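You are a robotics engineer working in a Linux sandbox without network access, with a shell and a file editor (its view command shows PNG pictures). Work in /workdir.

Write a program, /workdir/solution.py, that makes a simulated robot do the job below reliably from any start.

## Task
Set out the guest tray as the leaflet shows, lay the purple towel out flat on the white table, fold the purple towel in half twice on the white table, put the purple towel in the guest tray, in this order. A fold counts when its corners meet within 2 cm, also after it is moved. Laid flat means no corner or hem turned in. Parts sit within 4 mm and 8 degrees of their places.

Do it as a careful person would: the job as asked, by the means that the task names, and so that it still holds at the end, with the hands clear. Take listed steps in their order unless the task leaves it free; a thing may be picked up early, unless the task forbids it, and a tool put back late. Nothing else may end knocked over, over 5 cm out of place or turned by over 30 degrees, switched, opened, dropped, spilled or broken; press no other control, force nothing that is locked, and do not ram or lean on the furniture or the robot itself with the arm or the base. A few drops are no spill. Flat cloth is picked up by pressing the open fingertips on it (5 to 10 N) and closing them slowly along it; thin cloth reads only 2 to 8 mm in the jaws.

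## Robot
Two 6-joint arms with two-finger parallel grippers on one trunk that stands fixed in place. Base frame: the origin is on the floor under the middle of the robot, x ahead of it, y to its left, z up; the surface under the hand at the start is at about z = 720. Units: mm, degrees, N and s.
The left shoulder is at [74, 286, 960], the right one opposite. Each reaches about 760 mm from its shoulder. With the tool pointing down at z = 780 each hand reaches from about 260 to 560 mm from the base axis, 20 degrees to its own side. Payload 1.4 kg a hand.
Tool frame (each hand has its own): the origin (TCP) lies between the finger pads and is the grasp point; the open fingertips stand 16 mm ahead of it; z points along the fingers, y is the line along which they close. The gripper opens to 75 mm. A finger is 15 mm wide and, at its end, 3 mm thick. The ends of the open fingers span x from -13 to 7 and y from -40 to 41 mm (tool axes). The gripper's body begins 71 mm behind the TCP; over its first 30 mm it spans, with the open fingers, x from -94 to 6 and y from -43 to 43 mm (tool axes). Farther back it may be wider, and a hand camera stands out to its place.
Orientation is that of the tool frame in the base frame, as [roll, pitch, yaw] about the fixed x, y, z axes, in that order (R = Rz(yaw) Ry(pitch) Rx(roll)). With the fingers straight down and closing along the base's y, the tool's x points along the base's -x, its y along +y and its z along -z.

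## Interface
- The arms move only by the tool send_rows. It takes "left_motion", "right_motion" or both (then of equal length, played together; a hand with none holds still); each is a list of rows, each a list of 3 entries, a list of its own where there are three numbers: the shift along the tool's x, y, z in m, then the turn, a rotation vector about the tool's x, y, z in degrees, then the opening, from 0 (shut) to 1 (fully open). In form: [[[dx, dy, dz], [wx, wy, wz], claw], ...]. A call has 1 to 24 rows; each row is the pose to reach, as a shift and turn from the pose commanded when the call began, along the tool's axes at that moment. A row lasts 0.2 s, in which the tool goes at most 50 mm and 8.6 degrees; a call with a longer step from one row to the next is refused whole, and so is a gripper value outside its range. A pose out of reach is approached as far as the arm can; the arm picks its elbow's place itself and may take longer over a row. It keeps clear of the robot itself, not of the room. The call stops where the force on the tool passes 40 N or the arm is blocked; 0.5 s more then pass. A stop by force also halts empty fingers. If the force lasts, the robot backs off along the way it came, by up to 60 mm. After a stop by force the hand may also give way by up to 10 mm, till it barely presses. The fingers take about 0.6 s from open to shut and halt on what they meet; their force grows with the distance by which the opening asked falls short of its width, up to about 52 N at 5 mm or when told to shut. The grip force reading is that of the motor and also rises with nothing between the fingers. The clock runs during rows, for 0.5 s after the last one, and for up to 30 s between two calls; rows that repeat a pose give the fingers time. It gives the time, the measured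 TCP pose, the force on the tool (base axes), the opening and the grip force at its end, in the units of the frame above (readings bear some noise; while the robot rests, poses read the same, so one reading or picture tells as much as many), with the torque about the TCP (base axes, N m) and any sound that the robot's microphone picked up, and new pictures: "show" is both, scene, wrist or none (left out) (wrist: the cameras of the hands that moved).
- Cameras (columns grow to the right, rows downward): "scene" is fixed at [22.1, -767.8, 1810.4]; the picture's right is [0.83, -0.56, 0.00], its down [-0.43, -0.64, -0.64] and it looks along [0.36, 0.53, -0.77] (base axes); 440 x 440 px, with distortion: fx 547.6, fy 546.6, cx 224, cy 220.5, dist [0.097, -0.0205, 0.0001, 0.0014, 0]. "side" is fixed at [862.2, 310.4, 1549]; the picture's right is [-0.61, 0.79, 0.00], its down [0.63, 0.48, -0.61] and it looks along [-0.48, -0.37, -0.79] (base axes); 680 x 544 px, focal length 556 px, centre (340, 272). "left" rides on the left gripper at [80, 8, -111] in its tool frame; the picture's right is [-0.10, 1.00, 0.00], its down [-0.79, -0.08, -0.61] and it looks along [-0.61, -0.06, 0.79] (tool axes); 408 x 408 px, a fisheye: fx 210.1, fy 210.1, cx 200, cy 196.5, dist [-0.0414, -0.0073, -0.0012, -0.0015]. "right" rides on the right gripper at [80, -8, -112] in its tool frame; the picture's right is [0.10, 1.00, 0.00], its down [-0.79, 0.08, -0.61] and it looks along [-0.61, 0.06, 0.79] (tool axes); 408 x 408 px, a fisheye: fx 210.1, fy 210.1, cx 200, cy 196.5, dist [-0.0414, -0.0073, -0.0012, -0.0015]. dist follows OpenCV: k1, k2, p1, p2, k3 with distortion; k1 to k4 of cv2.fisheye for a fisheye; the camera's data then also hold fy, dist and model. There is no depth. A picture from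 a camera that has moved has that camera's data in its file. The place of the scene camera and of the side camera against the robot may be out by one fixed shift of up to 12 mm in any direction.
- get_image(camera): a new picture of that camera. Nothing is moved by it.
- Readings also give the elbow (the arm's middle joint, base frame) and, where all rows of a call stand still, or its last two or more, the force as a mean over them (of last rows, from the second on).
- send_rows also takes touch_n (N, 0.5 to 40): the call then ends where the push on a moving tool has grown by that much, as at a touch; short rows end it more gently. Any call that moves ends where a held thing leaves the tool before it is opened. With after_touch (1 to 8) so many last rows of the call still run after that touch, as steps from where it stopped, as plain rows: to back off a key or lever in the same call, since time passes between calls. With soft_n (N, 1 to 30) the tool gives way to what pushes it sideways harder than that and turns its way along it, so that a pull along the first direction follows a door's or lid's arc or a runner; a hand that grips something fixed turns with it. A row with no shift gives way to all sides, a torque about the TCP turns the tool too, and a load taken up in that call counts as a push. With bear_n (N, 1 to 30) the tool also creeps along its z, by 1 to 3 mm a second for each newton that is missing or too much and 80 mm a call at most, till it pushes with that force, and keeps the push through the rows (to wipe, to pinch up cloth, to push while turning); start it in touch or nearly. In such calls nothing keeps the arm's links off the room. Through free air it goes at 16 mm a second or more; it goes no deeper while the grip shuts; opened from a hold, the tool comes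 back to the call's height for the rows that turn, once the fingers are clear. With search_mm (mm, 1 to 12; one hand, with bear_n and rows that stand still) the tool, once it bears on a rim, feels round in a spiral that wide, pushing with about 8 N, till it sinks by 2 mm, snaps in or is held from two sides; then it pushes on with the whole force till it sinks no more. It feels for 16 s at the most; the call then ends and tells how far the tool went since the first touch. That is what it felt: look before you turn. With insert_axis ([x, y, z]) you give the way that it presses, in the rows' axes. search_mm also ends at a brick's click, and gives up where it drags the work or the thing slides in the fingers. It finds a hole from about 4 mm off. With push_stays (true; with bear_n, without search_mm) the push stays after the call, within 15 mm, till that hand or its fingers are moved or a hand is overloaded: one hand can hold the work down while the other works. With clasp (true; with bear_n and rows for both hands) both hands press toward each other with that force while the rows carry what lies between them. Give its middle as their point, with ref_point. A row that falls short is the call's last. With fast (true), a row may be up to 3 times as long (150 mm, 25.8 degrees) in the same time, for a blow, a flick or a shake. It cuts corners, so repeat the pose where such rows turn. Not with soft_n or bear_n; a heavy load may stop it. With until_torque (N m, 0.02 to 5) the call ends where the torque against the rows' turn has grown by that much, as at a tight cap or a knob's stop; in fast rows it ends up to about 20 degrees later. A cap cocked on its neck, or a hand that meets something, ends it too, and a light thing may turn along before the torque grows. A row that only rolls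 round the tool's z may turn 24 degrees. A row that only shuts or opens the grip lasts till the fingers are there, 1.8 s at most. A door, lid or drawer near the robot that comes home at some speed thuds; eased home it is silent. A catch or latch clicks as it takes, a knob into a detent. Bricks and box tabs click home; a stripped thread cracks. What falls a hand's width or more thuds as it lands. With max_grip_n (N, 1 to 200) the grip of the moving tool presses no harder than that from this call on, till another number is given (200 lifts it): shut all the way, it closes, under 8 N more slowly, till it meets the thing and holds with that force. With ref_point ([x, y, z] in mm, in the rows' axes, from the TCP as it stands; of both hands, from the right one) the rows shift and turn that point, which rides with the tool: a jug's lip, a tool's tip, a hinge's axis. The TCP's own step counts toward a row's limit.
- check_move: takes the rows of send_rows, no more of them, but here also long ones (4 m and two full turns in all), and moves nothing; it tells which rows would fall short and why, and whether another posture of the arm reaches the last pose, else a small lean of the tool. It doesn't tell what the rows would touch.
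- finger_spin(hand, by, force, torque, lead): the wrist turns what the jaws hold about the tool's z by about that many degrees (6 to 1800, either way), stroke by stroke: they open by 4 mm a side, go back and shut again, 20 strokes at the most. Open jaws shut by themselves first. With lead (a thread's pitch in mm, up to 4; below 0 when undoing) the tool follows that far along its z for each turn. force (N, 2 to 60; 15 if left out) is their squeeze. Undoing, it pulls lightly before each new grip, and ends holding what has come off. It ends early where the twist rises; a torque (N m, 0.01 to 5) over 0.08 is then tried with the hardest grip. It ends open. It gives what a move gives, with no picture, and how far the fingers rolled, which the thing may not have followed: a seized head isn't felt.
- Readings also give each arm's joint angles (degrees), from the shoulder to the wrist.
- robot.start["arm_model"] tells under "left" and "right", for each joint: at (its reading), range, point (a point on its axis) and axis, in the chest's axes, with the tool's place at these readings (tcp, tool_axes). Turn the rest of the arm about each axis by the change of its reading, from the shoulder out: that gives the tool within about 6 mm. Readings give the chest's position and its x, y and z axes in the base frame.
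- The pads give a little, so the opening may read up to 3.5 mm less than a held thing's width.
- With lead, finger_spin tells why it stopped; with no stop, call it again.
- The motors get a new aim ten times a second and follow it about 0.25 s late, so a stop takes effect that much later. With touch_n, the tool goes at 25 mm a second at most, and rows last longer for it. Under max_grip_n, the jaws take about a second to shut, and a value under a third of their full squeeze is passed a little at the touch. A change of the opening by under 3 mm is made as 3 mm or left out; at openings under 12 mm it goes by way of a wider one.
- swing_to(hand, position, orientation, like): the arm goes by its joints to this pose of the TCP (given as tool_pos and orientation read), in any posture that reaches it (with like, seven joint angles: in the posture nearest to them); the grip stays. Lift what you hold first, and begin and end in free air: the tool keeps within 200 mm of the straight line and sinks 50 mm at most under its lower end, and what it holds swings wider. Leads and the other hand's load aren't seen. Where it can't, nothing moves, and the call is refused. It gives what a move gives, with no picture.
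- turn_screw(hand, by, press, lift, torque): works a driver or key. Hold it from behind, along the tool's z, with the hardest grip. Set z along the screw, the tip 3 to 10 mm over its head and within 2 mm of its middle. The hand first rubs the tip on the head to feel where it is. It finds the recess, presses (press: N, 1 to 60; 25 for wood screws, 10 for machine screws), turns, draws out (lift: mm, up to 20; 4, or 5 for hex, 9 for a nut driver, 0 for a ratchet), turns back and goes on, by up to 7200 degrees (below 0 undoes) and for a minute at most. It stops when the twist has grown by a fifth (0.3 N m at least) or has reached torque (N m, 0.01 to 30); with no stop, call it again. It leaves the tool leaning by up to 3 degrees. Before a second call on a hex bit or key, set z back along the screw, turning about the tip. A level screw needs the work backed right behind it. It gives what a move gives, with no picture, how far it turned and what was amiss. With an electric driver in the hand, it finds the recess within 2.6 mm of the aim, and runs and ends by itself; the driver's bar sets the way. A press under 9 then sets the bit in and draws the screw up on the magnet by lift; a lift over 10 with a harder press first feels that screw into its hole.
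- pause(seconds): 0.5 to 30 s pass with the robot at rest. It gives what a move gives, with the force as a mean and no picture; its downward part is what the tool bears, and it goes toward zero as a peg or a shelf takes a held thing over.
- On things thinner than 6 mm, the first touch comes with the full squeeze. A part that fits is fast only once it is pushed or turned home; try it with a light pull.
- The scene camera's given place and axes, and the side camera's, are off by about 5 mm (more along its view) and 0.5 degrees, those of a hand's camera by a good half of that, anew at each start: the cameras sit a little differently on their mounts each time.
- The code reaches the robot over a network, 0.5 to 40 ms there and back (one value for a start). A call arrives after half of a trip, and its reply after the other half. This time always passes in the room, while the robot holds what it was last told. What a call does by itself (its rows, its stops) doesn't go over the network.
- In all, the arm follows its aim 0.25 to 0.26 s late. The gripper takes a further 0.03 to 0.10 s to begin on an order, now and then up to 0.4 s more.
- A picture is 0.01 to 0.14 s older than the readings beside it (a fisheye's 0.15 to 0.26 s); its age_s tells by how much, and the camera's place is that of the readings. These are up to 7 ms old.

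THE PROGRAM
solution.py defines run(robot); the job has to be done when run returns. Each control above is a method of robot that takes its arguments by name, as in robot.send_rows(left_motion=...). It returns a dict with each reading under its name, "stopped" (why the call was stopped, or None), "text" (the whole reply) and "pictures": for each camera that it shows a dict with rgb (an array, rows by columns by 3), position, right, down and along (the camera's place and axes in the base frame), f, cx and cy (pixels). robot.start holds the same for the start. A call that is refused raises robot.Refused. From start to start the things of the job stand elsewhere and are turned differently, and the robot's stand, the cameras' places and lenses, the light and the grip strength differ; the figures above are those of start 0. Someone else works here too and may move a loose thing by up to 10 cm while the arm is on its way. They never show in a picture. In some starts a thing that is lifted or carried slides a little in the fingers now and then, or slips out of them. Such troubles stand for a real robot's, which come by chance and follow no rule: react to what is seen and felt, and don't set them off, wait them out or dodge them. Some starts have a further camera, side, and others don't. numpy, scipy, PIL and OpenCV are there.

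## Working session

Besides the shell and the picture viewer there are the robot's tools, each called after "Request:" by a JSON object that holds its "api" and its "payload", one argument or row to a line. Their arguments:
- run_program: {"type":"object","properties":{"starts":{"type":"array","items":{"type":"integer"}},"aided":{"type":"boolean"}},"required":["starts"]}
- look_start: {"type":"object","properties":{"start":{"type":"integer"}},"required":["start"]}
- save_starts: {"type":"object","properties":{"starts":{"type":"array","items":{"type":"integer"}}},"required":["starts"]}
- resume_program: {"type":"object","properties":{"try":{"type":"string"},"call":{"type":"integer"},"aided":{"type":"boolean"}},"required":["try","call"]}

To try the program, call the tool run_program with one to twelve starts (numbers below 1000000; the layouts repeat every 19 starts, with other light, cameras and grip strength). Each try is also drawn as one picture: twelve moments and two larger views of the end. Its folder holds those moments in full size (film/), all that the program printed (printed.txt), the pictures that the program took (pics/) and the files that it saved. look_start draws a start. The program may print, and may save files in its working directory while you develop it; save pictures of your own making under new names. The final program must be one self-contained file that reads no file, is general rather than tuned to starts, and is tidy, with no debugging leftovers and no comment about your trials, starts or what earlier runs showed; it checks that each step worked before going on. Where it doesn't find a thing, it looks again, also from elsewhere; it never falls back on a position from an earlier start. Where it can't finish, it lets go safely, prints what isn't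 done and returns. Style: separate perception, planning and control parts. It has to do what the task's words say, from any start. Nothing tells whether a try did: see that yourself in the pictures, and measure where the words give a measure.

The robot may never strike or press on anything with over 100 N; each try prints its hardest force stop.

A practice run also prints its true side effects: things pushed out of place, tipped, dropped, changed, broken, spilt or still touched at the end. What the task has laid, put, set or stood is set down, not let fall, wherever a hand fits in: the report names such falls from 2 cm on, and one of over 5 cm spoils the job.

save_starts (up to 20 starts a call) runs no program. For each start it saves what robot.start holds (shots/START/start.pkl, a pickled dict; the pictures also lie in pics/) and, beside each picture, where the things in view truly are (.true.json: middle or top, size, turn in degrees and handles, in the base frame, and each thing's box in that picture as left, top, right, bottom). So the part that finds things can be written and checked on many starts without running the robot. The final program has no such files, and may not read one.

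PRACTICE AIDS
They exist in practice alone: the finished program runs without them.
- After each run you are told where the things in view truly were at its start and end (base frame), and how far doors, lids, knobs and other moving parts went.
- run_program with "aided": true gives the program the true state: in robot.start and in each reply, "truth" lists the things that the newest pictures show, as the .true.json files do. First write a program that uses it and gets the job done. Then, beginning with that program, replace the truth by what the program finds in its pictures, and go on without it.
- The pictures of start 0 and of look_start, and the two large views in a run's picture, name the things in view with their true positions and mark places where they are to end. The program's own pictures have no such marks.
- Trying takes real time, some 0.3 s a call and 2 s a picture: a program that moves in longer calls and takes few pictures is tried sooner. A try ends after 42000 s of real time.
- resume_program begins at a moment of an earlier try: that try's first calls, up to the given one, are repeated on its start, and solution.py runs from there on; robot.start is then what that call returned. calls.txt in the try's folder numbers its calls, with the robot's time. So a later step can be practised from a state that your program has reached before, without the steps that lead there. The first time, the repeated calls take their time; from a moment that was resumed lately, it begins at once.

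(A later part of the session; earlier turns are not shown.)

```bash
cd /workdir && cat src/j_control.py src/k_scene.py
```

```text
# =============================================================================
# Control: moving the true hands through the world
# =============================================================================

MOST_ROWS = 24
JOINT_STEP = vec(7.5, 7.5, 7.5, 7.5, 7.5, 10.0)


class Trouble(Exception):
    """A step did not work."""


def in_steps(starts, waypoints, stride, swing, least=1):
    """Poses for one row each, taking several hands together in straight lines through their waypoints."""
    rows = []
    for goals in waypoints:
        steps = [start.step_to(goal) for start, goal in zip(starts, goals)]
        count = max(least, *[math.ceil(max(norm(step[:3]) / stride, norm(step[3:]) / swing)) for step in steps])
        rows += [[start.blend(goal, (k + 1) / count) for start, goal in zip(starts, goals)] for k in range(count)]
        starts = goals
    return rows


@dataclass
class Aim:
    """What an arm is told: the pose as its motors read it, the opening, and how hard the fingertips press down.

    `wish` is the true pose that this is meant to bring about, `slack` the side of its friction that each joint
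    is on, and `spare` what else its aim needs to be ahead of it.
    """

    pose: Pose
    opening: float
    press: float = 0.0
    wish: Pose = None
    slack: np.ndarray = 0.0
    spare: np.ndarray = 0.0
    rows: int = 1


class Body:
    """The robot's controls, with its latest readings."""

    def __init__(self, robot):
        self.robot = robot
        self.left, self.right = Arm(self, "left"), Arm(self, "right")
        self.take(robot.start)

    def take(self, readings):
        self.readings = readings
        for arm in (self.left, self.right):
            arm.joints = arm.model.joints_of(readings, arm.side)
            arm.width = float(readings[arm.side + "_gripper_width"])
            arm.force = np.array(readings[arm.side + "_force"], float)

    def send(self, aims, **options):
        """Sends {arm: [aim for each row]}; gives why the call ended early, or None."""
        motions = {arm.side + "_motion": arm.rows_for(own) for arm, own in aims.items()}
        self.take(self.robot.send_rows(**motions, **options))
        ended = self.readings["stopped"] or next((key for key in self.readings if "out of reach" in key), None)
        for arm, own in aims.items():
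            arm.aim = own[-1]
            if ended:
                arm.aim = Aim(read_pose(self.readings, arm.side), own[-1].opening)
        return ended

    def move(self, goals, stride=35.0, swing=7.0, rows=1, dwell=0, opening=None, press=None, **options):
        """Takes {arm: [waypoints]} together in straight lines, in at least so many rows, while the opening and
        the press change evenly to the given ones. Gives why that ended early, or None."""
        arms = list(goals)
        count = max(len(own) for own in goals.values())
        waypoints = [[own[min(k, len(own) - 1)] for own in goals.values()] for k in range(count)]
        starts = [arm.stand for arm in arms]
        path = in_steps(starts, waypoints, stride, swing)
        if len(path) < rows:
            path = [[start.blend(goal, (k + 1) / rows) for start, goal in zip(starts, waypoints[-1])] for k in range(rows)]
        ramp = np.r_[np.arange(1, len(path) + 1) / len(path), np.ones(dwell)]
        path += [path[-1]] * dwell
        wishes = {}
        for k, arm in enumerate(arms):
            openings = arm.aim.opening + (0 if opening is None else opening - arm.aim.opening) * ramp
            presses = arm.aim.press + (0 if press is None else press - arm.aim.press) * ramp
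            wishes[arm] = list(zip([poses[k] for poses in path], openings, presses))
        done, ended = 0, None
        while done < len(path) and not ended:
            aims = {arm: [arm.aim] for arm in arms}
            for together in zip(*[arm.aims_for(wishes[arm][done:done + MOST_ROWS]) for arm in arms]):
                parts = in_steps([own[-1].pose for own in aims.values()], [[aim.pose for aim in together]], 48.0, 8.4,
                                 min(max(aim.rows for aim in together), 8))
                if len(aims[arms[0]]) + len(parts) > MOST_ROWS + 1:
                    break
                for k, (own, aim) in enumerate(zip(aims.values(), together)):
                    own += [replace(aim, pose=poses[k]) for poses in parts]
                done += 1
            ended = self.send({arm: own[1:] for arm, own in aims.items()}, **options)
        return ended

    def settle(self, goals, tolerance=1.0, tries=3, **options):
        """Takes out what the soft joints leave of the way to {arm: pose}."""
        for _ in range(tries):
            off = {arm: [goal] for arm, goal in goals.items() if norm((arm.pose.p - goal.p) * vec(1, 1, 0.5)) > tolerance}
            if off:
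                self.move(off, dwell=1, **options)

    def shift(self, arms, shift, **options):
        return self.move({arm: [arm.stand.shifted(shift)] for arm in arms}, **options)

    def jaws(self, arms, opening, **options):
        """Takes the fingers there with the hands at rest."""
        return self.send({arm: [replace(arm.aim, opening=opening)] for arm in arms}, **options)

    def pause(self, seconds):
        self.take(self.robot.pause(seconds=seconds))


class Arm:
    """One arm, spoken to in poses of its true hand in the world."""

    def __init__(self, body, side):
        start = body.robot.start
        self.body, self.side = body, side
        self.model = ArmModel(start, side)
        self.given_mount = read_pose(start, side).inverse() @ camera_pose(start["pictures"][side])
        self.mount = self.given_mount
        self.mount_errors, self.whites = [], []
        self.joints = self.width = self.force = None
        self.aim = Aim(read_pose(start, side), FULL_OPENING)

    @property
    def pose(self):
        return self.model.true_chain(self.joints)[0]

    @property
    def tip(self):
        return self.pose.outward(UP * FINGERTIP)

    @property
    def stand(self):
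        """Where the next move starts. Pressed fingertips stick, so their place tells little about the aim."""
        return self.aim.wish if self.aim.press else self.pose

    def aims_for(self, wishes):
        """Aims that take the true hand from where it is through these (pose, opening, press).

        Each joint keeps the lead that its aim has over it in free air. The lead is changed by what
        friction takes where the joint turns back, and by what the joint gives under the press.
        """
        model, joints, slack, spare = self.model, self.joints, self.aim.slack, self.aim.spare
        if self.aim.press:
            joints = self._joints_for(self.aim.wish, joints)
        else:
            told = model.solve(self.aim.pose, joints, model.chain)
            spare = 0.0 if told is None else told - joints - model.lead(joints, slack, 0.0)
        aims = []
        for pose, opening, press in wishes:
            before, joints = joints, self._joints_for(pose, joints)
            slack = np.clip(slack + (joints - before) / 0.15, -1, 1)
            told = model.chain(joints + spare + model.lead(joints, slack, press))[0]
            rows = int(np.max(np.abs(joints - before) / JOINT_STEP) + 0.9) or 1
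            aims.append(Aim(told, opening, press, pose, slack, spare, rows))
        return aims

    def _joints_for(self, pose, near):
        """Where the arm is too short for the pose, the hand leans outward till it gets there."""
        outward = direction(heading(pose.p - self.model.base))
        for lean in range(0, 50, 2):
            joints = self.model.solve(Pose(pose.p, turn(vec(outward[1], -outward[0], 0) * lean) @ pose.R), near)
            if joints is not None and self.model.to_stops(joints)[2:4].min() > 1.0:
                return joints
        raise Trouble(f"the {self.side} hand can't reach {np.round(pose.p)}")

    def move(self, *waypoints, **options):
        return self.body.move({self: waypoints}, **options)

    def shift(self, shift, **options):
        return self.move(self.stand.shifted(shift), **options)

    def settle(self, goal, **options):
        self.body.settle({self: goal}, **options)

    def jaws(self, opening, **options):
        return self.body.jaws([self], opening, **options)

    def ease_to(self, goal, tries=4):
        """Comes to a pose finely: each joint arrives the way that it will go on turning when the hand sinks."""
        for _ in range(tries):
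            joints = self._joints_for(goal, self.joints)
            higher = self._joints_for(goal.shifted(UP * 3), joints)
            run_up = self.model.true_chain(higher + np.where(higher - joints > 0.01, 0.4, -0.4))[0]
            self.move(run_up, run_up, goal, stride=12, dwell=2)
            trace("  ease", goal.step_to(self.pose) * 10)  #dev
            if norm((self.pose.p - goal.p)[:2]) < 0.6:
                return

    def can_reach(self, *waypoints):
        """Whether the robot would let the hand go through these poses."""
        aims = self.aims_for([(pose, self.aim.opening, 0.0) for pose in waypoints])
        reply = self.body.robot.check_move(**{self.side + "_motion": self.rows_for(aims)})
        return not any("would fall short" in key for key in reply)

    def rows_for(self, aims):
        steps = [self.aim.pose.inverse() @ aim.pose for aim in aims]
        return [[(step.p / 1000).tolist(), turn_vector(step.R).tolist(), float(np.clip(aim.opening / FULL_OPENING, 0, 1))]
                for step, aim in zip(steps, aims)]

    def learn_touch(self, z):
        """The fingertips stand on something of this height."""
        before = self.pose
        self.model.learn_height(self.joints, vec(-6 * np.sign(before.R[2, 0]), 0, FINGERTIP), z)
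        self.aim.wish = self.pose @ before.inverse() @ self.stand

    def picture(self):
        picture = self.body.robot.get_image(camera=self.side)["pictures"][self.side]
        return View(picture, self.pose @ self.mount, self.mount, self.width, self.whites)

    def learn_mount(self, view):
        errors = measure_mount(view, self.given_mount)
        if errors is not None:
            self.mount_errors.append(errors)
            self.mount = view.mount = self.given_mount.nudged(np.median(self.mount_errors, axis=0))


# =============================================================================
# The job: finding the tray, and teaching each arm where it truly is
# =============================================================================


class Scene:
    """Where the tray and its board are. Every picture that shows the tray refines the model of its arm."""

    def __init__(self, body):
        self.body = body
        self.tray = self.board = None

    def look(self, arm):
        view = arm.picture()
        fit = fit_tray(view, self.tray, vec(3, 3, 3, 0.6, 0.6, 0.6), (5, 3, 2, 2))
        if fit.share < 0.4 and fit.agreeing < 150 and self._find_moved_tray(view):
            return view
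        if fit.agreeing > 45 and fit.share > 0.4:
            view.camera = view.camera.nudged(fit.values)
            arm.model.learn(arm.joints, arm.mount, view.camera, fit.information)
        return view

    def _find_moved_tray(self, view):
        rough = search_tray(view, self.tray.yaw + np.arange(-30.0, 31.0, 5.0))
        if rough is None:
            return False
        fit = fit_tray(view, rough, vec(15, 15, 1, 0.2, 0.2, 4), (10, 7, 5, 3, 2, 2))
        if fit.agreeing < 150 or fit.share < 0.6:
            return False
        tray = view.camera @ view.camera.nudged(fit.values).inverse() @ rough
        self.tray = on_floor(tray.outward(UP * TRAY_TOP), tray.yaw)
        return True

    def sight_tray(self, arm):
        """Teaches an arm that may still be far off; tells whether its picture showed the tray."""
        view = arm.picture()
        arm.learn_mount(view)
        tray = self.tray or search_tray(view)
        if tray is None:
            return False
        for start in (view.camera, match_tray_area(view, tray)):
            view.camera = start
            for reaches in ((12, 9, 7, 5, 3, 2), (4, 3, 2, 2)):
                fit = fit_tray(view, tray, vec(60, 60, 60, 10, 10, 10), reaches)
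                view.camera = view.camera.nudged(fit.values)
            if fit.agreeing > 130 and fit.share > 0.55:
                if self.tray is None:
                    self.tray, self.board = tray, tray @ on_floor(BOARD_MIDDLE)
                arm.model.learn(arm.joints, arm.mount, view.camera, fit.information)
                return True
        return False

    def find_tray(self):
        left, right = self.body.left, self.body.right
        if self.sight_tray(left) or self.sight_tray(right):
            return
        for y in (-200.0, -350.0, -80.0):
            right.move(Pose((380, y, 980), hand_axes()), dwell=2)
            if self.sight_tray(right):
                return
        raise Trouble("the tray isn't found")

    def teach(self, arm, poses):
        seen = 0
        for pose in poses:
            if arm.model.room(pose) > 5:
                arm.move(pose, dwell=2)
                seen += self.sight_tray(arm)
        if seen < 2:
            raise Trouble(f"the {arm.side} hand's camera doesn't show the tray clearly")
```

```bash
cd /workdir && cat src/b_shapes_parts.py src/e_parts.py
```

```text
@dataclass(frozen=True)
class Solid:
    """A box with rounded upright edges, or a cylinder, in a frame in the middle of its foot."""

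    half: tuple
    rounding: float
    height: float

    @property
    def round(self):
        return self.rounding == self.half[0]

    def contour(self, z, inset=0.0, step=10.0):
        """Points all round at this height, so far inside the outer face."""
        angles = np.radians(np.arange(step / 2, 360.0, step))
        ways = np.c_[np.cos(angles), np.sin(angles)]
        flat = ways * max(self.rounding - inset, 0) + np.sign(ways) * (np.array(self.half) - max(self.rounding, inset))
        return np.c_[flat, np.full(len(flat), z)]

    def distance(self, points):
        """How far these points are outside of it."""
        flat = np.abs(points[..., :2]) - (np.array(self.half) - self.rounding)
        aside = np.linalg.norm(np.maximum(flat, 0), axis=-1) + np.minimum(flat.max(axis=-1), 0) - self.rounding
        beyond = np.abs(points[..., 2] - self.height / 2) - self.height / 2
        return np.hypot(np.maximum(aside, 0), np.maximum(beyond, 0)) + np.minimum(np.maximum(aside, beyond), 0)


@dataclass(frozen=True)
class Shape(Solid):
    """A kind of part: its convex pieces as (paint, (height, inset) of their contours), and how it is held."""

    pieces: tuple
    grip: tuple
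    grip_width: float
    openings: tuple


BOTTLE = Shape((15.5, 15.5), 15.5, 85.0,
               (("colour", ((0, 0.5), (2, 0), (18.5, 0))), ("white", ((18.5, 0), (49, 0))),
                ("colour", ((49, 0), (59, 0), (66, 1.3), (70, 5))), ("white", ((70, 5), (85, 5)))),
               (0.0, 0.0, 46.0), 31.0, (60.0, 46.0))
DISH = Shape((39.7, 27.5), 9.0, 16.0, (("white", ((0, 2), (2, 1), (16, 0))),), (37.5, 0.0, 22.0), 4.0, (26.0, 16.0))
SOAP = Shape((31.2, 18.6), 6.7, 23.0, (("colour", ((0, 4.5), (1.3, 1.3), (4.5, 0), (18.5, 0), (21.7, 1.3), (23, 4.5))),),
             (0.0, 0.0, 30.5), 62.0, (75.0, 69.0))
JAR = Shape((24.2, 24.2), 24.2, 56.5, (("pads", ((3, 5.2), (43, 5.2))), ("glass", ((0, 0), (56.5, 0)))),
            (0.0, 0.0, 43.0), 48.0, (72.0, 62.0))
LID = Shape((24.5, 24.5), 24.5, 18.0, (("colour", ((6, 0), (17, 0), (18, 1))),), (0.0, 0.0, 21.0), 49.0, (72.0, 62.0))


@dataclass(eq=False)
class Part:
    """A part with its seat in the tray's frame, and its pose where it was last seen.

    `depth` is how far it sinks below the rim of its seat, `hue_range` how far its colour may be from `hue`,
    and its least saturation. `base` is the part that it is set on, if any.
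    """

    name: str
    shape: Shape
    seat: np.ndarray
    depth: float
    hue: float = None
    hue_range: tuple = None
    base: "Part" = None
    pose: Pose = None


def others_of(part, parts):
    """All but this part, the one that it is set on, and the one that is set on it."""
    return [other for other in parts if part not in (other, other.base) and other is not part.base]


def leaflet_parts():
    """The parts in the order in which the leaflet has them set out."""
    rings = [at_height(ring, TRAY_FLOOR) for ring in BOTTLE_RINGS]
    dish = Part("soap dish", DISH, at_height(DISH_FRAME, TRAY_FLOOR), 5.0)
    jar = Part("jar", JAR, at_height(JAR_RING, TRAY_FLOOR), 12.0)
    return [Part("shampoo bottle", BOTTLE, rings[0], 14.0, 106, (20, 0.28)),
            Part("conditioner bottle", BOTTLE, rings[1], 14.0, 218, (24, 0.28)),
            Part("body wash bottle", BOTTLE, rings[2], 14.0, 20, (8, 0.42)),
            Part("lotion bottle", BOTTLE, rings[3], 14.0, 343, (22, 0.2)),
            dish, Part("soap", SOAP, dish.seat + UP * 5, 11.0, 52, (8, 0.35), dish),
            jar, Part("lid", LID, jar.seat + UP * 49.5, 6.5, 35, (8, 0.22), jar)]




# =============================================================================
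# Perception: the parts
# =============================================================================

STANDING = vec(12.0, 12.0, 0.05, 0.05, 0.05, 12.0)
RESTING = vec(8.0, 8.0, 4.0, 8.0, 8.0, 12.0)
IN_FINGERS = vec(4.0, 0.4, 3.0, 0.5, 3.0, 0.5)


def standing_solids(tray, parts):
    """(pose, solid) of the tray's walls and of those parts whose place is known."""
    x, y = TRAY_HALF - TRAY_WALL / 2
    walls = [((0, at), (TRAY_HALF[0], TRAY_WALL / 2)) for at in (-y, DIVIDER_Y, y)]
    walls += [((at, 0), (TRAY_WALL / 2, TRAY_HALF[1])) for at in (-x, x)]
    return ([(tray @ on_floor(middle, z=BOARD), Solid(half, 0.0, TRAY_TOP - BOARD)) for middle, half in walls]
            + [(part.pose, part.shape) for part in parts if part.pose is not None])


def tilt_of(pose):
    return math.degrees(math.acos(np.clip(pose.R[2, 2], -1, 1)))


def silhouette(shape, eye, spacing, sunk=0.0):
    """Points on the outlines of a shape's pieces as they are seen from `eye`, their directions, and their paints.

    What is lower than `sunk` is hidden by the rim of a seat.
    """
    along = unit(UP * shape.height / 2 - eye)
    right = unit(np.cross(along, [0.3, 0.9, 0.1]))
    axes = np.array([right, np.cross(along, right), along]).T

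    def flat(points):
        local = (points - eye) @ axes
        return local[:, :2] / np.maximum(local[:, 2:], 5.0)

    outline, in_front = [], []
    for paint, contours in sorted(shape.pieces, key=lambda piece: abs(np.mean(piece[1], axis=0)[0] - eye[2])):
        corners = np.vstack([shape.contour(max(z, sunk), inset) for z, inset in contours])
        corners = corners[cv2.convexHull(flat(corners).astype(np.float32), returnPoints=False)[:, 0]]
        sides = np.roll(corners, -1, axis=0) - corners
        hull = flat(corners)
        hull_sides = np.roll(hull, -1, axis=0) - hull
        lengths = np.linalg.norm(hull_sides, axis=1) + 1e-12
        marks = np.arange(0.0, lengths.sum(), spacing)
        index = np.searchsorted(np.cumsum(lengths), marks, side="right")
        points = corners[index] + sides[index] * (1 - (np.cumsum(lengths)[index] - marks) / lengths[index])[:, None]
        shown = np.ones(len(points), bool)
        for normals, offsets in in_front if paint != "glass" else ():
            shown &= (flat(points) @ normals.T - offsets).max(axis=1) > spacing / 2
        normals = np.c_[hull_sides[:, 1], -hull_sides[:, 0]] / lengths[:, None]
        if paint != "glass":
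            in_front.append((normals, np.sum(normals * hull, axis=1)))
        outline += [(point, unit(side), paint) for point, side in zip(points[shown], sides[index][shown])]
    return [np.array(column) for column in zip(*outline)]


@dataclass
class Sighting:
    """A part's pose in a picture, with the number of outline points that bear it out and of those in sight."""

    pose: Pose
    agreeing: int
    in_sight: int
    usual_share: float

    @property
    def merit(self):
        return self.agreeing - self.usual_share * self.in_sight

    @property
    def sure(self):
        return self.agreeing > 22 and self.merit > 0


def fit_part(sights, part, pose, spread, reaches, frame=None):
    """The pose near the given one that the pictures show; `spread` is how far it may be off, in that frame."""
    frame = frame or Pose(pose.outward(UP * part.shape.height / 2))
    local = frame.inverse() @ pose

    def pose_at(values):
        return frame @ Pose().nudged(values) @ local

    def edges_at(values):
        traces, normals, in_sight, rates = zip(*[sight.edges(part, pose_at, values) for sight in sights])
        cuts = np.cumsum([len(own) for own in normals])[:-1]
        return (lambda v: np.vstack([pixels_at(v) for pixels_at in traces]), np.vstack(normals), np.concatenate(in_sight),
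                lambda spots: np.vstack([rate(own) for rate, own in zip(rates, np.split(spots, cuts))]))

    fit = fit_edges(edges_at, spread, reaches)
    return Sighting(pose_at(fit.values), fit.agreeing, fit.in_sight, {JAR: 0.27, BOTTLE: 0.38}.get(part.shape, 0.5))


class PartSight:
    """Finds parts in one picture, by laying their outlines on the edges of their paints."""

    def __init__(self, view, scene, parts):
        self.view, self.scene, self.parts = view, scene, parts
        self.pale = ((view.saturation < np.interp(view.value, (70, 130), (0.09, 0.17))) & (view.value > 62)).astype(np.float32)
        whiteness = view.rgb.min(axis=2)
        milkiness = 0.4 * cv2.GaussianBlur(whiteness, (0, 0), 0.8) - 250 * view.saturation
        anything = np.ones_like(self.pale)
        self.paints = {"white": (whiteness, self.pale, 1 - self.pale), "pads": (milkiness, self.pale, anything),
                       "glass": (milkiness, (view.saturation > 0.07).astype(np.float32), anything)}

    def paint(self, paint, part):
        """How much of a paint each pixel has, which pixels are of it, and which may be next to it."""
        name = part.name if paint == "colour" else paint
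        if name not in self.paints:
            mask = self.view.coloured(part.hue, *part.hue_range)
            self.paints[name] = self.view.rgb @ np.cos(np.radians(part.hue - vec(0, 120, 240))).astype(np.float32), mask, 1 - mask
        return self.paints[name]

    def blocked(self, points, part):
        """Which of these points lie behind another part or a wall of the tray."""
        ways = self.view.camera.p - points
        rays = points[:, None] + ways[:, None] / np.linalg.norm(ways, axis=1)[:, None, None] * np.arange(3.0, 130, 7)[:, None]
        solids = standing_solids(self.scene.tray, [other for other in self.parts if other is not part])
        return np.any([solid.distance(pose.inward(rays)).min(axis=1) < 1.0 for pose, solid in solids], axis=0)

    def edges(self, part, pose_at, values):
        """The part's outline at pose_at(values), as fit_edges wants it."""
        view, now = self.view, pose_at(values)
        off_seat = self.scene.tray.inward(now.p) - part.seat
        sunk = part.depth - max(off_seat[2], 0) - 1 if norm(off_seat[:2]) < 8 and part.base is None else 0.0
        points, ways, painted = silhouette(part.shape, now.inward(view.camera.p), 2.0 / view.focal[0], sunk)
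        pixels = view.project(now.outward(points))
        normals = outward_normals(pixels, view.project(now.outward(points + 0.3 * ways)))
        in_sight = view.shows(pixels) & view.shows(pixels + 2 * normals) & ~self.blocked(now.outward(points), part)

        def rate(spots):
            rating = np.zeros(spots.shape[:2])
            for paint in set(painted):
                amount, mask, beside = self.paint(paint, part)
                own = painted == paint
                at, out = spots[own], normals[own, None]
                inside, outside = sample(amount, at - 2.2 * out), sample(amount, at + 2.2 * out)
                apart = (sample(beside, at + 2.2 * out) > 0.5) | (outside < 0.72 * inside)
                step = sample(amount, at - 0.9 * out) - sample(amount, at + 0.9 * out)
                rating[own] = (step - 5) * (sample(mask, at - 2.2 * out) > 0.5) * apart
            return rating

        return lambda v: view.project(pose_at(v).outward(points)), normals, in_sight, rate

    def fit(self, part, pose, spread, reaches, frame=None):
        return fit_part([self], part, pose, spread, reaches, frame)

    def candidates(self, part, z, count):
        """Places at this height where the picture shows a spot of the part's paint and size."""
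        view, cell = self.view, 3.0
        flat = np.stack(np.meshgrid(np.arange(-240.0, 215, cell), np.arange(-350.0, 260, cell), indexing="ij"), axis=-1)
        grid = self.scene.board.outward(np.dstack([flat, np.full(flat.shape[:2], z)]))
        pixels = view.project(grid)
        evidence = sample(self.pale if part.hue is None else self.paint("colour", part)[1], pixels) * view.shows(pixels)
        if part.hue is None:
            evidence *= np.all(np.abs(self.scene.board.inward(view.on_plane(pixels, BOARD))[..., :2]) < BOARD_HALF - 4, axis=-1)
        elif part.shape is LID:
            evidence *= np.any(np.abs(self.scene.tray.inward(view.on_plane(pixels, TRAY_TOP - 8))[..., :2]) > TRAY_HALF + 8, axis=-1)
        blur = min(part.shape.half) / cell * 0.55
        spots = cv2.GaussianBlur(evidence, (0, 0), blur) - 0.5 * cv2.GaussianBlur(evidence, (0, 0), 2.5 * blur)
        peaks = np.argwhere((spots == ndimage.maximum_filter(spots, 9)) & (spots > 0.12))
        return [grid[i, j] for i, j in sorted(peaks, key=lambda peak: -spots[tuple(peak)])[:count]]

    def floor_at(self, place):
        in_tray = np.all(np.abs(self.scene.tray.inward(place)[:2]) < TRAY_HALF)
        return TRAY_FLOOR if in_tray else BOARD if np.all(np.abs(self.scene.board.inward(place)[:2]) < BOARD_HALF) else TABLE

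    def standing(self, part):
        """Sightings of a part that stands upright anywhere, the best first."""
        shape = part.shape
        yaws = (0.0,) if shape.round else np.arange(0.0, 180.0, 22.5)
        sightings = [self.fit(part, on_floor(place, yaw, self.floor_at(place)), STANDING, (10, 7, 5, 3, 2))
                     for place in self.candidates(part, BOARD + 0.7 * shape.height, 4) for yaw in yaws]
        return sorted(sightings, key=lambda sighting: -sighting.merit)

    def toppled(self, part):
        """Sightings of a part that lies or leans anywhere, the best first."""
        shape = part.shape
        tilts = (0.0, 15.0) if shape.height < 50 else (30.0, 60.0, 88.0)
        sightings = []
        for place in self.candidates(part, TRAY_TOP, 2):
            for axes in [turn([0, 0, yaw]) @ turn([0, tilt, 0]) for tilt in tilts for yaw in range(0, 360, 30)]:
                middle = place + unit(self.view.camera.p - place) * 25 * max(axes[2, 2] - 0.3, 0) * (shape.height > 50)
                sightings.append(self.fit(part, Pose(middle - axes[:, 2] * 0.65 * shape.height, axes), 2 * RESTING, (12, 8, 5)))
        sightings = sorted(sightings, key=lambda sighting: -sighting.merit)[:8]
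        sightings = [self.fit(part, sighting.pose, 2 * RESTING, (7, 5, 3, 2, 2)) for sighting in sightings]
        return sorted(sightings, key=lambda sighting: -sighting.merit)

    def freedom(self, pose):
        on_level = tilt_of(pose) < 1 and abs(pose.p[2] - self.floor_at(pose.p)) < 1
        return STANDING if on_level else RESTING

    def near(self, part, pose):
        """The part at this pose, or near there."""
        return self.fit(part, pose, self.freedom(pose), (8, 5, 3, 2, 2))

    def vacant(self, part, pose):
        """Whether no other part is known to be there."""
        middle = pose.outward(UP * part.shape.height / 2)
        return all(other.shape.distance(other.pose.inward(middle)) > 6 for other in others_of(part, self.parts) if other.pose)

    def as_before(self, part):
        return [] if part.pose is None else [self.near(part, part.pose)]

    def in_fingers(self, part, held):
        """The part as the fingers have it, given how they had it before; it may have slid."""
        hand = self.view.hand
        slides = [vec(0, 0, 0), UP * -7, UP * -14, UP * -22]
        sightings = [self.fit(part, (hand @ held).shifted(slide), IN_FINGERS, (7, 5, 3, 2, 2), hand) for slide in slides]
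        return max(sightings, key=lambda sighting: sighting.merit * (1.1 if sighting is sightings[0] else 1))


def locate(part, sights):
    """The pose of a part that several pictures together bear out best; None if they bear out none."""
    most, best = 12.0, None
    for search in (PartSight.as_before, PartSight.standing, PartSight.toppled):
        for found in [found for sight in sights for found in search(sight, part)[:2] if found.sure and sight.vacant(part, found.pose)]:
            seen = fit_part(sights, part, found.pose, sights[0].freedom(found.pose), (5, 3, 2, 2))
            if seen.merit > most:
                most, best = seen.merit, seen.pose
        trace("  locate", part.name, search.__name__, round(most), best and best.p)  #dev
        if best is not None and (most > 24 or part.shape is not BOTTLE):
            break
    return best
```

```bash
cd /workdir && cat src/h_plan.py src/i0_part_plan.py src/a_geometry.py src/b_shapes.py
```

```text
# =============================================================================
# Planning: hand poses
# =============================================================================


def least_lean(model, pose_at, most=50.0):
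    """The pose_at(lean) with the least lean that the arm reaches with room to spare, or else the roomiest."""
    rooms = []
    for lean in np.arange(0.0, most + 1, 5.0):
        rooms.append(model.room(pose_at(lean)))
        if rooms[-1] > 5:
            low, high = max(lean - 5, 0), lean
            while high - low > 1:
                middle = (low + high) / 2
                low, high = (low, middle) if model.room(pose_at(middle)) > 5 else (middle, high)
            return pose_at(high)
    return pose_at(5.0 * np.argmax(rooms))


def lean_of(pose):
    return math.degrees(math.acos(min(-pose.R[2, 2], 1.0)))


def leaning_out(model, point, axes, lean):
    """These axes with the fingers swung away from the arm's shoulder."""
    outward = direction(heading(point - model.base))
    return turn(vec(outward[1], -outward[0], 0) * lean) @ axes


def in_reach(model, point, yaw, lean=0.0):
    """The hand at this point, leaning outward as far as the arm needs."""
    point = np.array(point, float)
    return least_lean(model, lambda more: Pose(point, leaning_out(model, point, hand_axes(yaw, lean), more)))


def on_tips(point, axes):
    return Pose(point - axes[:, 2] * FINGERTIP + UP * 6 * abs(axes[2, 0]), axes)


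def tips_at(model, point, yaw, lean=0.0):
    """The hand with its fingertips at this point, leaning outward as far as the arm needs."""
    return least_lean(model, lambda more: on_tips(point, leaning_out(model, point, hand_axes(yaw, lean), more)))


def tips_level_at(model, point, yaw, lean=0.0):
    """The hand with both fingertips at this point's height: it leans only about the line of closing."""
    sense = 1 if abs(wrap(heading(point - model.base) - yaw)) < 90 else -1
    return least_lean(model, lambda more: on_tips(point, hand_axes(yaw, lean + sense * more)), 40.0)


# =============================================================================
# Planning: the parts
# =============================================================================

MOST_LEAN = 62.0


def hand_points(opening):
    """Points over the fingers, the gripper's body and its camera, in the tool frame."""
    points = []
    for z in np.arange(FINGERTIP, -66.0, -6.0):
        back = min(np.interp(-z, -FINGER_Z, FINGER_BACK_X), -12.0)
        thick = max(np.interp(-z, -FINGER_Z, FINGER_OUTER_Y), 3.0)
        points += [(x, side * (opening / 2 + y), z) for x in np.linspace(back, FINGER_FRONT_X - 2, 3 + int(-back / 14))
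                   for y in (0, thick) for side in (1, -1)]
    points += [(x, y, -71) for x in np.linspace(-94, 10, 8) for y in np.linspace(-50, 50, 7)]
    points += [(x, y, -94) for x in np.linspace(30, 105, 6) for y in np.linspace(-30, 30, 5)]
    points += [(x, y, -160) for x in (-94, -40, 20, 105) for y in (-50, 0, 50)]
    return np.array(points, float)


def part_points(shape):
    return np.vstack([shape.contour(z, step=30.0) for z in np.linspace(0, shape.height, 4)])


def clear_of_trunk(hand):
    """How far the gripper keeps in front of the robot's trunk."""
    points = hand.outward([(x, y, z) for x in (-94, 105) for y in (-42, 42) for z in (-90, -200)])
    return np.maximum(points[:, 0] - 178, np.abs(points[:, 1]) - 470).min()


def swing_of(model, hand):
    """The hand's yaw, counted through the middle of the range of its wrist."""
    outward = heading(hand.p - model.base)
    return outward + wrap(heading(hand.R[:, 1]) - 90 - outward)


def way_between(model, start, goal):
    """Poses from start to goal that turn the hand the way that its wrist can, and keep it clear of the trunk."""
    swing = swing_of(model, goal) - swing_of(model, start)
    unswung = Pose(goal.p, turn(UP * -swing) @ goal.R)
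    count = 1 + int(max(abs(swing) / 20, norm(start.step_to(unswung)[3:]) / 20, norm(goal.p - start.p) / 60))
    poses = [start.blend(unswung, k / count).nudged(np.r_[0, 0, 0, UP * swing * k / count]) for k in range(1, count)]
    return [pose.shifted(vec(max(-clear_of_trunk(pose), 0), 0, 0)) for pose in poses] + [goal]


class Surroundings:
    """What the right hand and its load have to keep clear of."""

    def __init__(self, scene, parts):
        self.board = scene.board
        self.things = standing_solids(scene.tray, parts)
        self.solids = self.things + [
            (scene.board.shifted(UP * (TABLE - 100)), Solid(BOARD_HALF + 500, 0.0, 100.0)),
            (scene.board.shifted(UP * TABLE), Solid(BOARD_HALF, 0.0, BOARD - TABLE)),
            (scene.tray.shifted(UP * BOARD), Solid(TRAY_HALF, 0.0, TRAY_FLOOR - BOARD))]
        self.solids += [(scene.tray @ on_floor(ring, z=TRAY_FLOOR), Solid((radius, radius), radius, 14.0))
                        for ring, radius in [(ring, 19.4) for ring in BOTTLE_RINGS] + [(JAR_RING, 28.2)]]

    def distance(self, points):
        return min(solid.distance(pose.inward(points)).min() for pose, solid in self.solids)

    def gap(self, points):
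        """The least distance of these points from the things, and from the leaflet that leans behind the board."""
        x, _, z = self.board.inward(points).T
        return min((BOARD_HALF[0] + 15 + 0.5 * np.maximum(z - TABLE, 70) - x).min(), self.distance(points))

    def way_over(self, model, points, start, goal, margin):
        """Poses that take these points on the hand up, across at the least height that clears all, and down."""
        way = [at_level(pose, 0.0) for pose in [start] + way_between(model, start, goal)]
        swept = np.vstack([a.blend(b, share).outward(points) for a, b in zip(way, way[1:]) for share in np.linspace(0, 1, 6)])
        z = min(start.p[2], goal.p[2])
        while z < 930 and self.distance(swept + UP * z) < margin:
            z += 5
        across = [at_level(pose, z) for pose in way]
        return [at_level(start, max(z, start.p[2]))] + across[1:-1] + [at_level(goal, max(z, goal.p[2])), goal]

    def free_spots(self, part):
        """Poses on the board where a part can be set aside: upright, or else lying as it does now."""
        def crowding(spot):
            room = min(solid.distance(pose.inward(spot.p + UP * 12)) for pose, solid in self.things)
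            return abs(spot.p[0] - 380) / 20 - min(room, 65.0)

        spots = [self.board @ on_floor((x, y), z=BOARD) for x in range(-90, 130, 20) for y in range(-200, -110, 20)]
        spots.sort(key=crowding)
        lying = [spots[0] @ on_floor((0, 0), yaw, part.shape.half[0]) @ Pose(vec(-part.shape.height / 2, 0, 0), turn([0, 90, 0]))
                 for yaw in (180, 90, -90, 0)]
        return spots[:6:2] + (lying if tilt_of(part.pose) > 40 else [])


@dataclass
class Grasp:
    """How the hand takes a part, in the part's frame, how wide it is there, with which opening, and where the part is to be set."""

    grip: Pose
    width: float
    opening: float
    target: Pose


def handling_cost(model, hand, gap):
    """What speaks against a pose of the hand that leaves this gap; None if it is ruled out."""
    if gap < 1.5 or clear_of_trunk(hand) < 0 or lean_of(hand) > MOST_LEAN:
        return None
    room = min(model.room(hand), model.room(hand.shifted(UP * 80)))
    if room < 3:
        return None
    askew = abs(swing_of(model, hand) - heading(hand.p - model.base))
    return 60 / (gap + 0.5) + 25 / room + askew / 60 + lean_of(hand) / 8


def best_spin(part, target, held, model, others):
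    """(cost, pose) of the best way to turn a part that is held like this when it is set on the target."""
    points = hand_points(release_opening(part))
    choices = [(math.inf, None)]
    for spin in np.arange(0.0, 360.0, 15.0 if part.shape.round else 180.0):
        pose = target @ on_floor((0, 0), spin)
        hand = pose @ held.inverse()
        if abs(hand.R[2, 1]) > 0.25:
            continue
        cost = handling_cost(model, hand, min(others.gap(hand.outward(points)), 14.0))
        if cost is not None:
            choices.append((cost, pose))
    return min(choices, key=lambda choice: choice[0])


def release_opening(part):
    return min(part.shape.grip_width + 13.0, FULL_OPENING)


def grips(part, crosswise):
    """(grip, width) of the ways to take a part; with `crosswise` also those that won't do at its seat."""
    shape, tilt = part.shape, tilt_of(part.pose)
    leans = (0, 8, -8, 16, -16, 24, 32) if tilt < 12 else (0, 15, -15, 30, -30, 45, -45, 60, -60, 75, -75, 90, -90, 105, -105)
    holds = [(0, 0)] if tilt < 40 else [(0, 0), (0, 9), (-16, 9), (14, 9)]
    for lean in leans:
        for up, back in holds:
            for yaw in np.arange(0.0, 360.0, 15.0) if shape.round else (90.0, -90.0):
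                for end in (0.0, 180.0) if shape is DISH else (0.0,):
                    grip = Pose(shape.grip + UP * up, hand_axes(yaw, lean)) @ Pose(UP * -back)
                    yield on_floor((0, 0), end) @ grip, shape.grip_width
        if crosswise and shape is SOAP:
            yield from [(Pose(shape.grip, hand_axes(yaw, lean)), 2 * shape.half[1]) for yaw in (0.0, 180.0)]


def plan_grasp(part, target, model, others, barred, crosswise):
    """The grasp that leaves most room, both where the part is and at the target; None if there is none.

    It is not one like those poses of the hand that are `barred`.
    """
    shape, least, best, at_target = part.shape, math.inf, None, {}
    for grip, width in grips(part, crosswise):
        hand = part.pose @ grip
        if abs(hand.R[2, 1]) > 0.2 or lean_of(hand) > MOST_LEAN or lean_of(hand) / 8 + 8 > least:
            continue
        if any(norm(hand.step_to(other)) < 12 for other in barred):
            continue
        kind = tuple(np.round(np.r_[grip.R[2], grip.p[2]], 2)) if shape.round else len(at_target)
        if at_target.get(kind, (0,))[0] >= least:
            continue
        openings = [opening + width - shape.grip_width for opening in shape.openings]
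        gaps = [min(others.gap(hand.outward(hand_points(opening))), (opening - width) / 2) for opening in openings]
        cost = handling_cost(model, hand, max(gaps))
        if cost is None or cost > least:
            continue
        if kind not in at_target:
            at_target[kind] = best_spin(part, target, grip.inverse(), model, others)
        if cost + at_target[kind][0] < least:
            least, best = cost + at_target[kind][0], Grasp(grip, width, openings[int(np.argmax(gaps))], target)
    return best
import math
from dataclasses import dataclass, replace

import cv2
import numpy as np
from scipy import ndimage, optimize
from scipy.spatial.transform import Rotation

# =============================================================================
# Geometry
# =============================================================================

UP = np.array([0.0, 0.0, 1.0])
FINGERS_DOWN = np.diag([-1.0, 1.0, -1.0])


def vec(*values):
    return np.array(values, float)


def norm(v):
    return float(np.linalg.norm(v))


def unit(v):
    return np.asarray(v, float) / max(norm(v), 1e-9)


def at_height(xy, z):
    return vec(xy[0], xy[1], z)


def heading(v):
    return math.degrees(math.atan2(v[1], v[0]))


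def direction(degrees):
    return vec(math.cos(math.radians(degrees)), math.sin(math.radians(degrees)))


def wrap(degrees, period=360.0):
    return (degrees + period / 2) % period - period / 2


def turn(rotation_vector):
    """Rotation matrix of a rotation vector in degrees."""
    return cv2.Rodrigues(np.radians(np.asarray(rotation_vector, float)))[0]


def turn_vector(matrix):
    return Rotation.from_matrix(matrix).as_rotvec(degrees=True)


def hand_axes(yaw=0.0, lean=0.0, towards=None):
    """Fingers down, turned by yaw, their tips then swung by lean to the heading `towards`."""
    way = direction(yaw if towards is None else towards)
    return turn(vec(way[1], -way[0], 0.0) * lean) @ turn([0, 0, yaw]) @ FINGERS_DOWN


class Pose:
    """A rigid frame: place p in mm and axes R as columns."""

    def __init__(self, p=(0.0, 0.0, 0.0), R=None):
        self.p = np.array(p, float)
        self.R = np.eye(3) if R is None else np.array(R, float)

    def __matmul__(self, other):
        return Pose(self.p + self.R @ other.p, self.R @ other.R)

    def inverse(self):
        return Pose(-self.R.T @ self.p, self.R.T)

    def outward(self, points):
        return np.asarray(points, float) @ self.R.T + self.p

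    def inward(self, points):
        return (np.asarray(points, float) - self.p) @ self.R

    def shifted(self, shift):
        return Pose(self.p + shift, self.R)

    def nudged(self, step):
        """Shifted by step[:3] and turned about its own origin by step[3:], in outer axes."""
        return Pose(self.p + step[:3], turn(step[3:]) @ self.R)

    def step_to(self, other):
        return np.r_[other.p - self.p, turn_vector(other.R @ self.R.T)]

    def blend(self, other, share):
        return self.nudged(self.step_to(other) * share)

    @property
    def yaw(self):
        return heading(self.R[:, 0])


# =============================================================================
# Known shapes (mm). The world frame is the base frame, levelled on the tray.
# =============================================================================

TABLE = 720.0
BOARD = 728.0
TRAY_FLOOR = 734.0
TRAY_TOP = 754.0

# In the tray's frame: its middle is the origin, and the towel bay is on the +y side.
TRAY_HALF = vec(134.0, 153.0)
TRAY_WALL = 6.0
DIVIDER_Y = -36.1
BOTTLE_RINGS = [vec(x, -61.5) for x in (96.0, 32.0, -32.0, -96.0)]
JAR_RING = vec(63.8, -114.1)
DISH_FRAME = vec(-63.8, -114.2)
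BAY = vec(0.0, 57.0)
BOARD_MIDDLE = vec(-10.3, -77.3)
BOARD_HALF = vec(165.0, 240.0)

# In the tool frame, with y counted from a finger's pad.
FULL_OPENING = 75.0
FINGERTIP = 16.0
FINGER_Z = vec(14.0, 6.0, -4.0, -16.0, -28.0, -40.0, -60.0)
FINGER_BACK_X = vec(-7.1, -14.5, -21.6, -29.1, -36.2, -45.0, -80.0)
FINGER_OUTER_Y = vec(-0.3, 2.3, 4.0, 6.1, 11.1, 16.1, 24.5)
FINGER_FRONT_X = 9.5
FINGER_END = vec(5.85, 1.5, FINGERTIP)

TOWEL_LENGTH = 410.0
TOWEL_WIDTH = 270.0
STRIPE_PITCH = TOWEL_LENGTH / 6
STRIPE_WIDTH = 8.0
LAYER = 4.5
```

```bash
cd /workdir && cat exp/dev.py exp/e24.py dry.py dsum.sh build.py
```

```text
# ---------------------------------------------------------------- development harness
import os, pickle, builtins, traceback
np.set_printoptions(precision=1, suppress=True, linewidth=220)
START = int(os.getcwd().split('start')[-1].split('_')[0]) if 'start' in os.getcwd() else 0
VARIANT = START // 19
_out = open('out.txt', 'w') if 'runs' in os.getcwd() else None
def say(*a): builtins.print(*a, file=_out, flush=True)
def wall():
    open('.t', 'w').write('x'); return os.stat('.t').st_mtime
class Recorder:
    def __init__(s, robot):
        s.robot = robot; s.start = robot.start; s.Refused = robot.Refused; s.truth = {}; s.n = 0; s.t0 = wall(); s.f = open('log.pkl', 'wb'); s.clock = 0
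        s.keep('start', {}, robot.start)
    def keep(s, name, kw, res):
        for t in res.get('truth', []): s.truth[t['name']] = t
        s.clock = res.get('clock', s.clock)
        pickle.dump((name, kw, res), s.f); s.f.flush(); return res
    def __getattr__(s, name):
        def call(**kw):
            s.n += 1
            res = s.keep(name, kw, getattr(s.robot, name)(**kw))
            odd = [f'{k}:{str(v)[:70]}' for k, v in res.items() if ('short' in k or 'sound' in k or 'reach' in k) and v]
            if res.get('stopped') or odd: say(f'   #{s.n} t={s.clock}', (res.get('stopped') or '')[:90], odd or '')
            return res
        return call
    def mark(s, *a): say(f'#{s.n} t={s.clock:.0f} w={wall() - s.t0:.0f}', *a)
    def state(s, body, scene):
        pickle.dump(dict(n=s.n, tray=(scene.tray.p, scene.tray.R), board=(scene.board.p, scene.board.R), truth=s.truth, start={k: v for k, v in s.start.items()},
                         **{a.side: (a.aim.pose.p, a.aim.pose.R, a.aim.opening, a.aim.press, a.aim.slack, a.model.errors, a.model.sightings, a.mount.p, a.mount.R) for a in (body.left, body.right)}), open(f'state{s.n}.pkl', 'wb'))
    def towel(s, tag='', cam=None):
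        if cam: s.get_image(camera=cam)
        t = s.truth['purple towel']; C = np.array(t['own_corners'])
        s.mark('TOWEL', tag, C.astype(int).tolist(), 'sides', np.linalg.norm(C - np.roll(C, -1, 0), axis=1).astype(int), 'top', t['top_z'], 'open', t['lies_open']); return C
REC = []
def fmt(a):
    if isinstance(a, (tuple, list)) and any(isinstance(b, np.ndarray) for b in a): return ' '.join(fmt(b) for b in a) + ' |'
    return str(np.round(a).astype(int).tolist()).replace(' ', '') if isinstance(a, np.ndarray) else str(a).replace(', ', ',')
NAMES={'shampoo bottle':'small shampoo bottle','conditioner bottle':'small conditioner bottle','body wash bottle':'small body wash bottle','lotion bottle':'small lotion bottle','soap dish':'china soap dish','soap':'guest soap','jar':'cotton pad jar','lid':'wooden jar lid'}
def trace(*a, truth=False, part=None):
    t = REC[0].truth.get('purple towel') if truth else None; more = ['TRUE', fmt(np.array(t['own_corners'])), t['lies_open']] if t else []
    if part is not None and NAMES[part.name] in REC[0].truth:
        q = REC[0].truth[NAMES[part.name]]; T = REC[0].truth['bamboo guest tray']['centre']; c = at_height(q['centre'], q['foot_top_z'][0])
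        more = ['| err', fmt(part.pose.outward(UP * part.shape.height / 2) - q['centre']), 'seat', fmt(c - at_height(T, 0) - part.seat), 'tilt', q['tilt']]
    REC[0].mark(*[fmt(round(b, 1) if isinstance(b, float) else b) for b in a], *more)
def keep_tags(rec, scene):
    tags = {}; look = scene.look
    def tagged(arm):
        v = look(arm); import sys; f = sys._getframe(2); w = f.f_locals.get('self'); p = f.f_locals.get('wanted') or f.f_locals.get('part') or getattr(w, 'load', None)
        if arm.side == 'right':
            tags[rec.n] = (f.f_code.co_name, p and p.name, v.camera.p, v.camera.R, v.mount.p, v.mount.R, v.opening, arm.pose.p, arm.pose.R, scene.tray.p, dict(rec.truth)); pickle.dump(tags, open('tags.pkl', 'wb'))
        return v
    scene.look = tagged
def begin(robot, teach=('left', 'right')):
    rec = Recorder(robot); REC[:] = [rec]; body = Body(rec); scene = Scene(body); L, R = body.left, body.right
    if rec.truth:
        t = rec.truth['bamboo guest tray']['centre']; scene.tray = on_floor(t); scene.board = scene.tray @ on_floor(BOARD_MIDDLE)
    rec.fake = getattr(type(robot), 'fake', False)
    if rec.fake: scene.sight_tray = lambda arm: True; scene.look = lambda arm: arm.picture()
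    scene.find_tray(); T = scene.tray.p
    def P(x, y, z, *a): return Pose((T[0] + x, T[1] + y, z), hand_axes(*a))
    if 'left' in teach:
        scene.teach(L, [in_reach(L.model, (T[0] + x, T[1] + y, z), yaw, lean) for x, y, z, yaw, lean in ((-20, 150, 890, -70, 10), (70, 130, 860, -20, 15), (20, 110, 900, 50, 0))])
    L.move(Pose((330, max(T[1] + 450, 250), 930), hand_axes(0, 10)))
    if 'right' in teach:
        scene.teach(R, [in_reach(R.model, (T[0] + x, T[1] + y, z), yaw, lean) for x, y, z, yaw, lean in ((0, -120, 930, 0, 10), (0, -60, 880, -60, 0), (20, 0, 880, 30, 20), (-30, 130, 880, 80, 25))])
    rec.mark('taught')
    return rec, body, scene, L, R
def resumed(robot, path):
    S = pickle.load(open(path, 'rb')); now = robot.start; rec = Recorder(robot); REC[:] = [rec]; rec.start = S['start']; rec.truth = {**S['truth'], **rec.truth}; rec.fake = False
    body = Body(rec); scene = Scene(body); scene.tray = Pose(*S['tray']); scene.board = Pose(*S['board'])
    for a in (body.left, body.right):
        v = S[a.side]; a.aim = Aim(Pose(v[0], v[1]), v[2], slack=v[4]); a.model.errors, a.model.sightings, a.mount = v[5], v[6], Pose(v[7], v[8])
    body.pause(0.5)
    return rec, body, scene, body.left, body.right
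def run(robot):
    try: experiment(robot)
    except Exception: say('CRASH', *[l.split(', ', 1)[-1][:150] for l in traceback.format_exc().split('\n')[1:] if l.startswith('  File') or not l.startswith(' ')][-6:]); builtins.print('failed, see out.txt')
def fake_parts(rec,w,scene):
    def true(p):
        t=rec.truth[NAMES[p.name]];return on_floor(t['centre'],t['yaw']+90,t['foot_top_z'][0])
    for p in w.parts: p.pose=true(p)
    globals()['locate']=lambda p,s:p.pose
    PartSight.fit=lambda s,p,pose,*a:Sighting(pose,100,100,.5)
    w.on_seat=lambda *a:True;low=w.lower;w.lower=lambda g,t:low(g.shifted(UP*6*(t==5)),t)
    R=w.arm;jaws=R.jaws;take=w.take
    def t(p,g):
        def j(o,**k): jaws(g.width);R.width=g.width
        R.jaws=j;take(p,g);R.jaws=jaws
    w.take=t
def experiment(robot):
    rec,body,scene,L,R=begin(robot,('right',))
    w=TrayWork(body,scene)
    if rec.fake: fake_parts(rec,w,scene)
    else: keep_tags(rec,scene)
    w.set_out();rec.mark('DONE')
"""kinematic dry run: python dry.py start [start...]"""
import sys,os,json,glob,pickle,runpy
from lib import *
class Refused(Exception): pass
class Fake:
    Refused=Refused;fake=True
    def __init__(s,k):
        s.start=pickle.load(open(f'/workdir/shots/{k%19}/start.pkl','rb'));T={}
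        for f in glob.glob(f'/workdir/shots/{k%19}/pics/*.true.json'):
            for t in json.load(open(f))['things']: T[t['name']]=t
        s.start['truth']=list(T.values());s.start['stopped']=None;s.r={k:v for k,v in s.start.items() if k!='truth'};s.m={h:ArmModel(s.start,h) for h in('left','right')}
    def send_rows(s,**kw):
        r=dict(s.r);n=0
        for h in s.m:
            rows=kw.get(h+'_motion')
            if not rows: continue
            n=len(rows);assert n<=24
            p0=read_pose(r,h);last=Pose();q=s.m[h].joints_of(r,h)
            for d,w,g in rows:
                P=Pose(np.array(d)*1000,turn(w));st=last.step_to(P);assert norm(st[:3])<50 and norm(st[3:])<8.6,st;last=P
                qq=q;q=s.m[h].solve(p0@P,q,s.m[h].chain);assert q is not None,(h,qq,(p0@P).p,d);lim=s.m[h].limits
                if (q<lim[:,0]+2).any() or (q>lim[:,1]-2).any(): s.limit(h,q,(p0@P).p)
            P=p0@P;r[h+'_tool_pos']=P.p;r[h+'_orientation']=Rotation.from_matrix(P.R).as_euler('xyz',degrees=True);r[h+'_joint angles']=np.insert(q,2,0);r[h+'_gripper_width']=max(g*75,15.)
        r['clock']+=n*.2+.5;s.r=r;return r
    def limit(s,h,q,p):
        if s.r['clock']!=getattr(s,'lc',-1) and getattr(s,'nl',0)<3: print('   LIMIT',round(s.r['clock']),h,q.round(),p.round());s.nl=getattr(s,'nl',0)+1
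        s.lc=s.r['clock']
    def pause(s,seconds): return s.r
    def get_image(s,camera): return {'pictures':{camera:s.start['pictures'][camera]}}
for k in map(int,sys.argv[1:]):
    d=f'/workdir/tmp/dry_start{k}';os.makedirs(d,exist_ok=True);os.chdir(d);print('=====',k)
    runpy.run_path('/workdir/solution.py')['run'](Fake(k))
grep -a "=====\|plan\|LIMIT\|CRASH\|TROUBLE\|DONE" $1 | sed -E 's/^#[0-9]+ t=[0-9]+ w=[0-9]+ plan (....)[a-z ]* hand (-?[0-9]+) ([0-9]+) ([0-9]+)\.[0-9] to \[.*,([0-9]+)\]/\1 \2,\3,\4,\5/' | cut -c1-120 | tr '\n' '|' | sed 's/=====/\n/g' | cut -c1-420
import glob,sys
def source(final=False):
    text=''.join(open(f).read() for f in sorted(glob.glob('/workdir/src/*.py')))
    return ''.join(l for l in text.splitlines(True) if not(final and l.rstrip().endswith('#dev')))
if __name__=='__main__':
    open('/workdir/lib.py','w').write(source()+'\ndef trace(*a,**k): pass\n')
    if len(sys.argv)>1: open('/workdir/solution.py','w').write(source(True) if sys.argv[1]=='final' else source()+'\n\n'+open('/workdir/exp/dev.py').read()+'\n\n'+open(sys.argv[1]).read())
```

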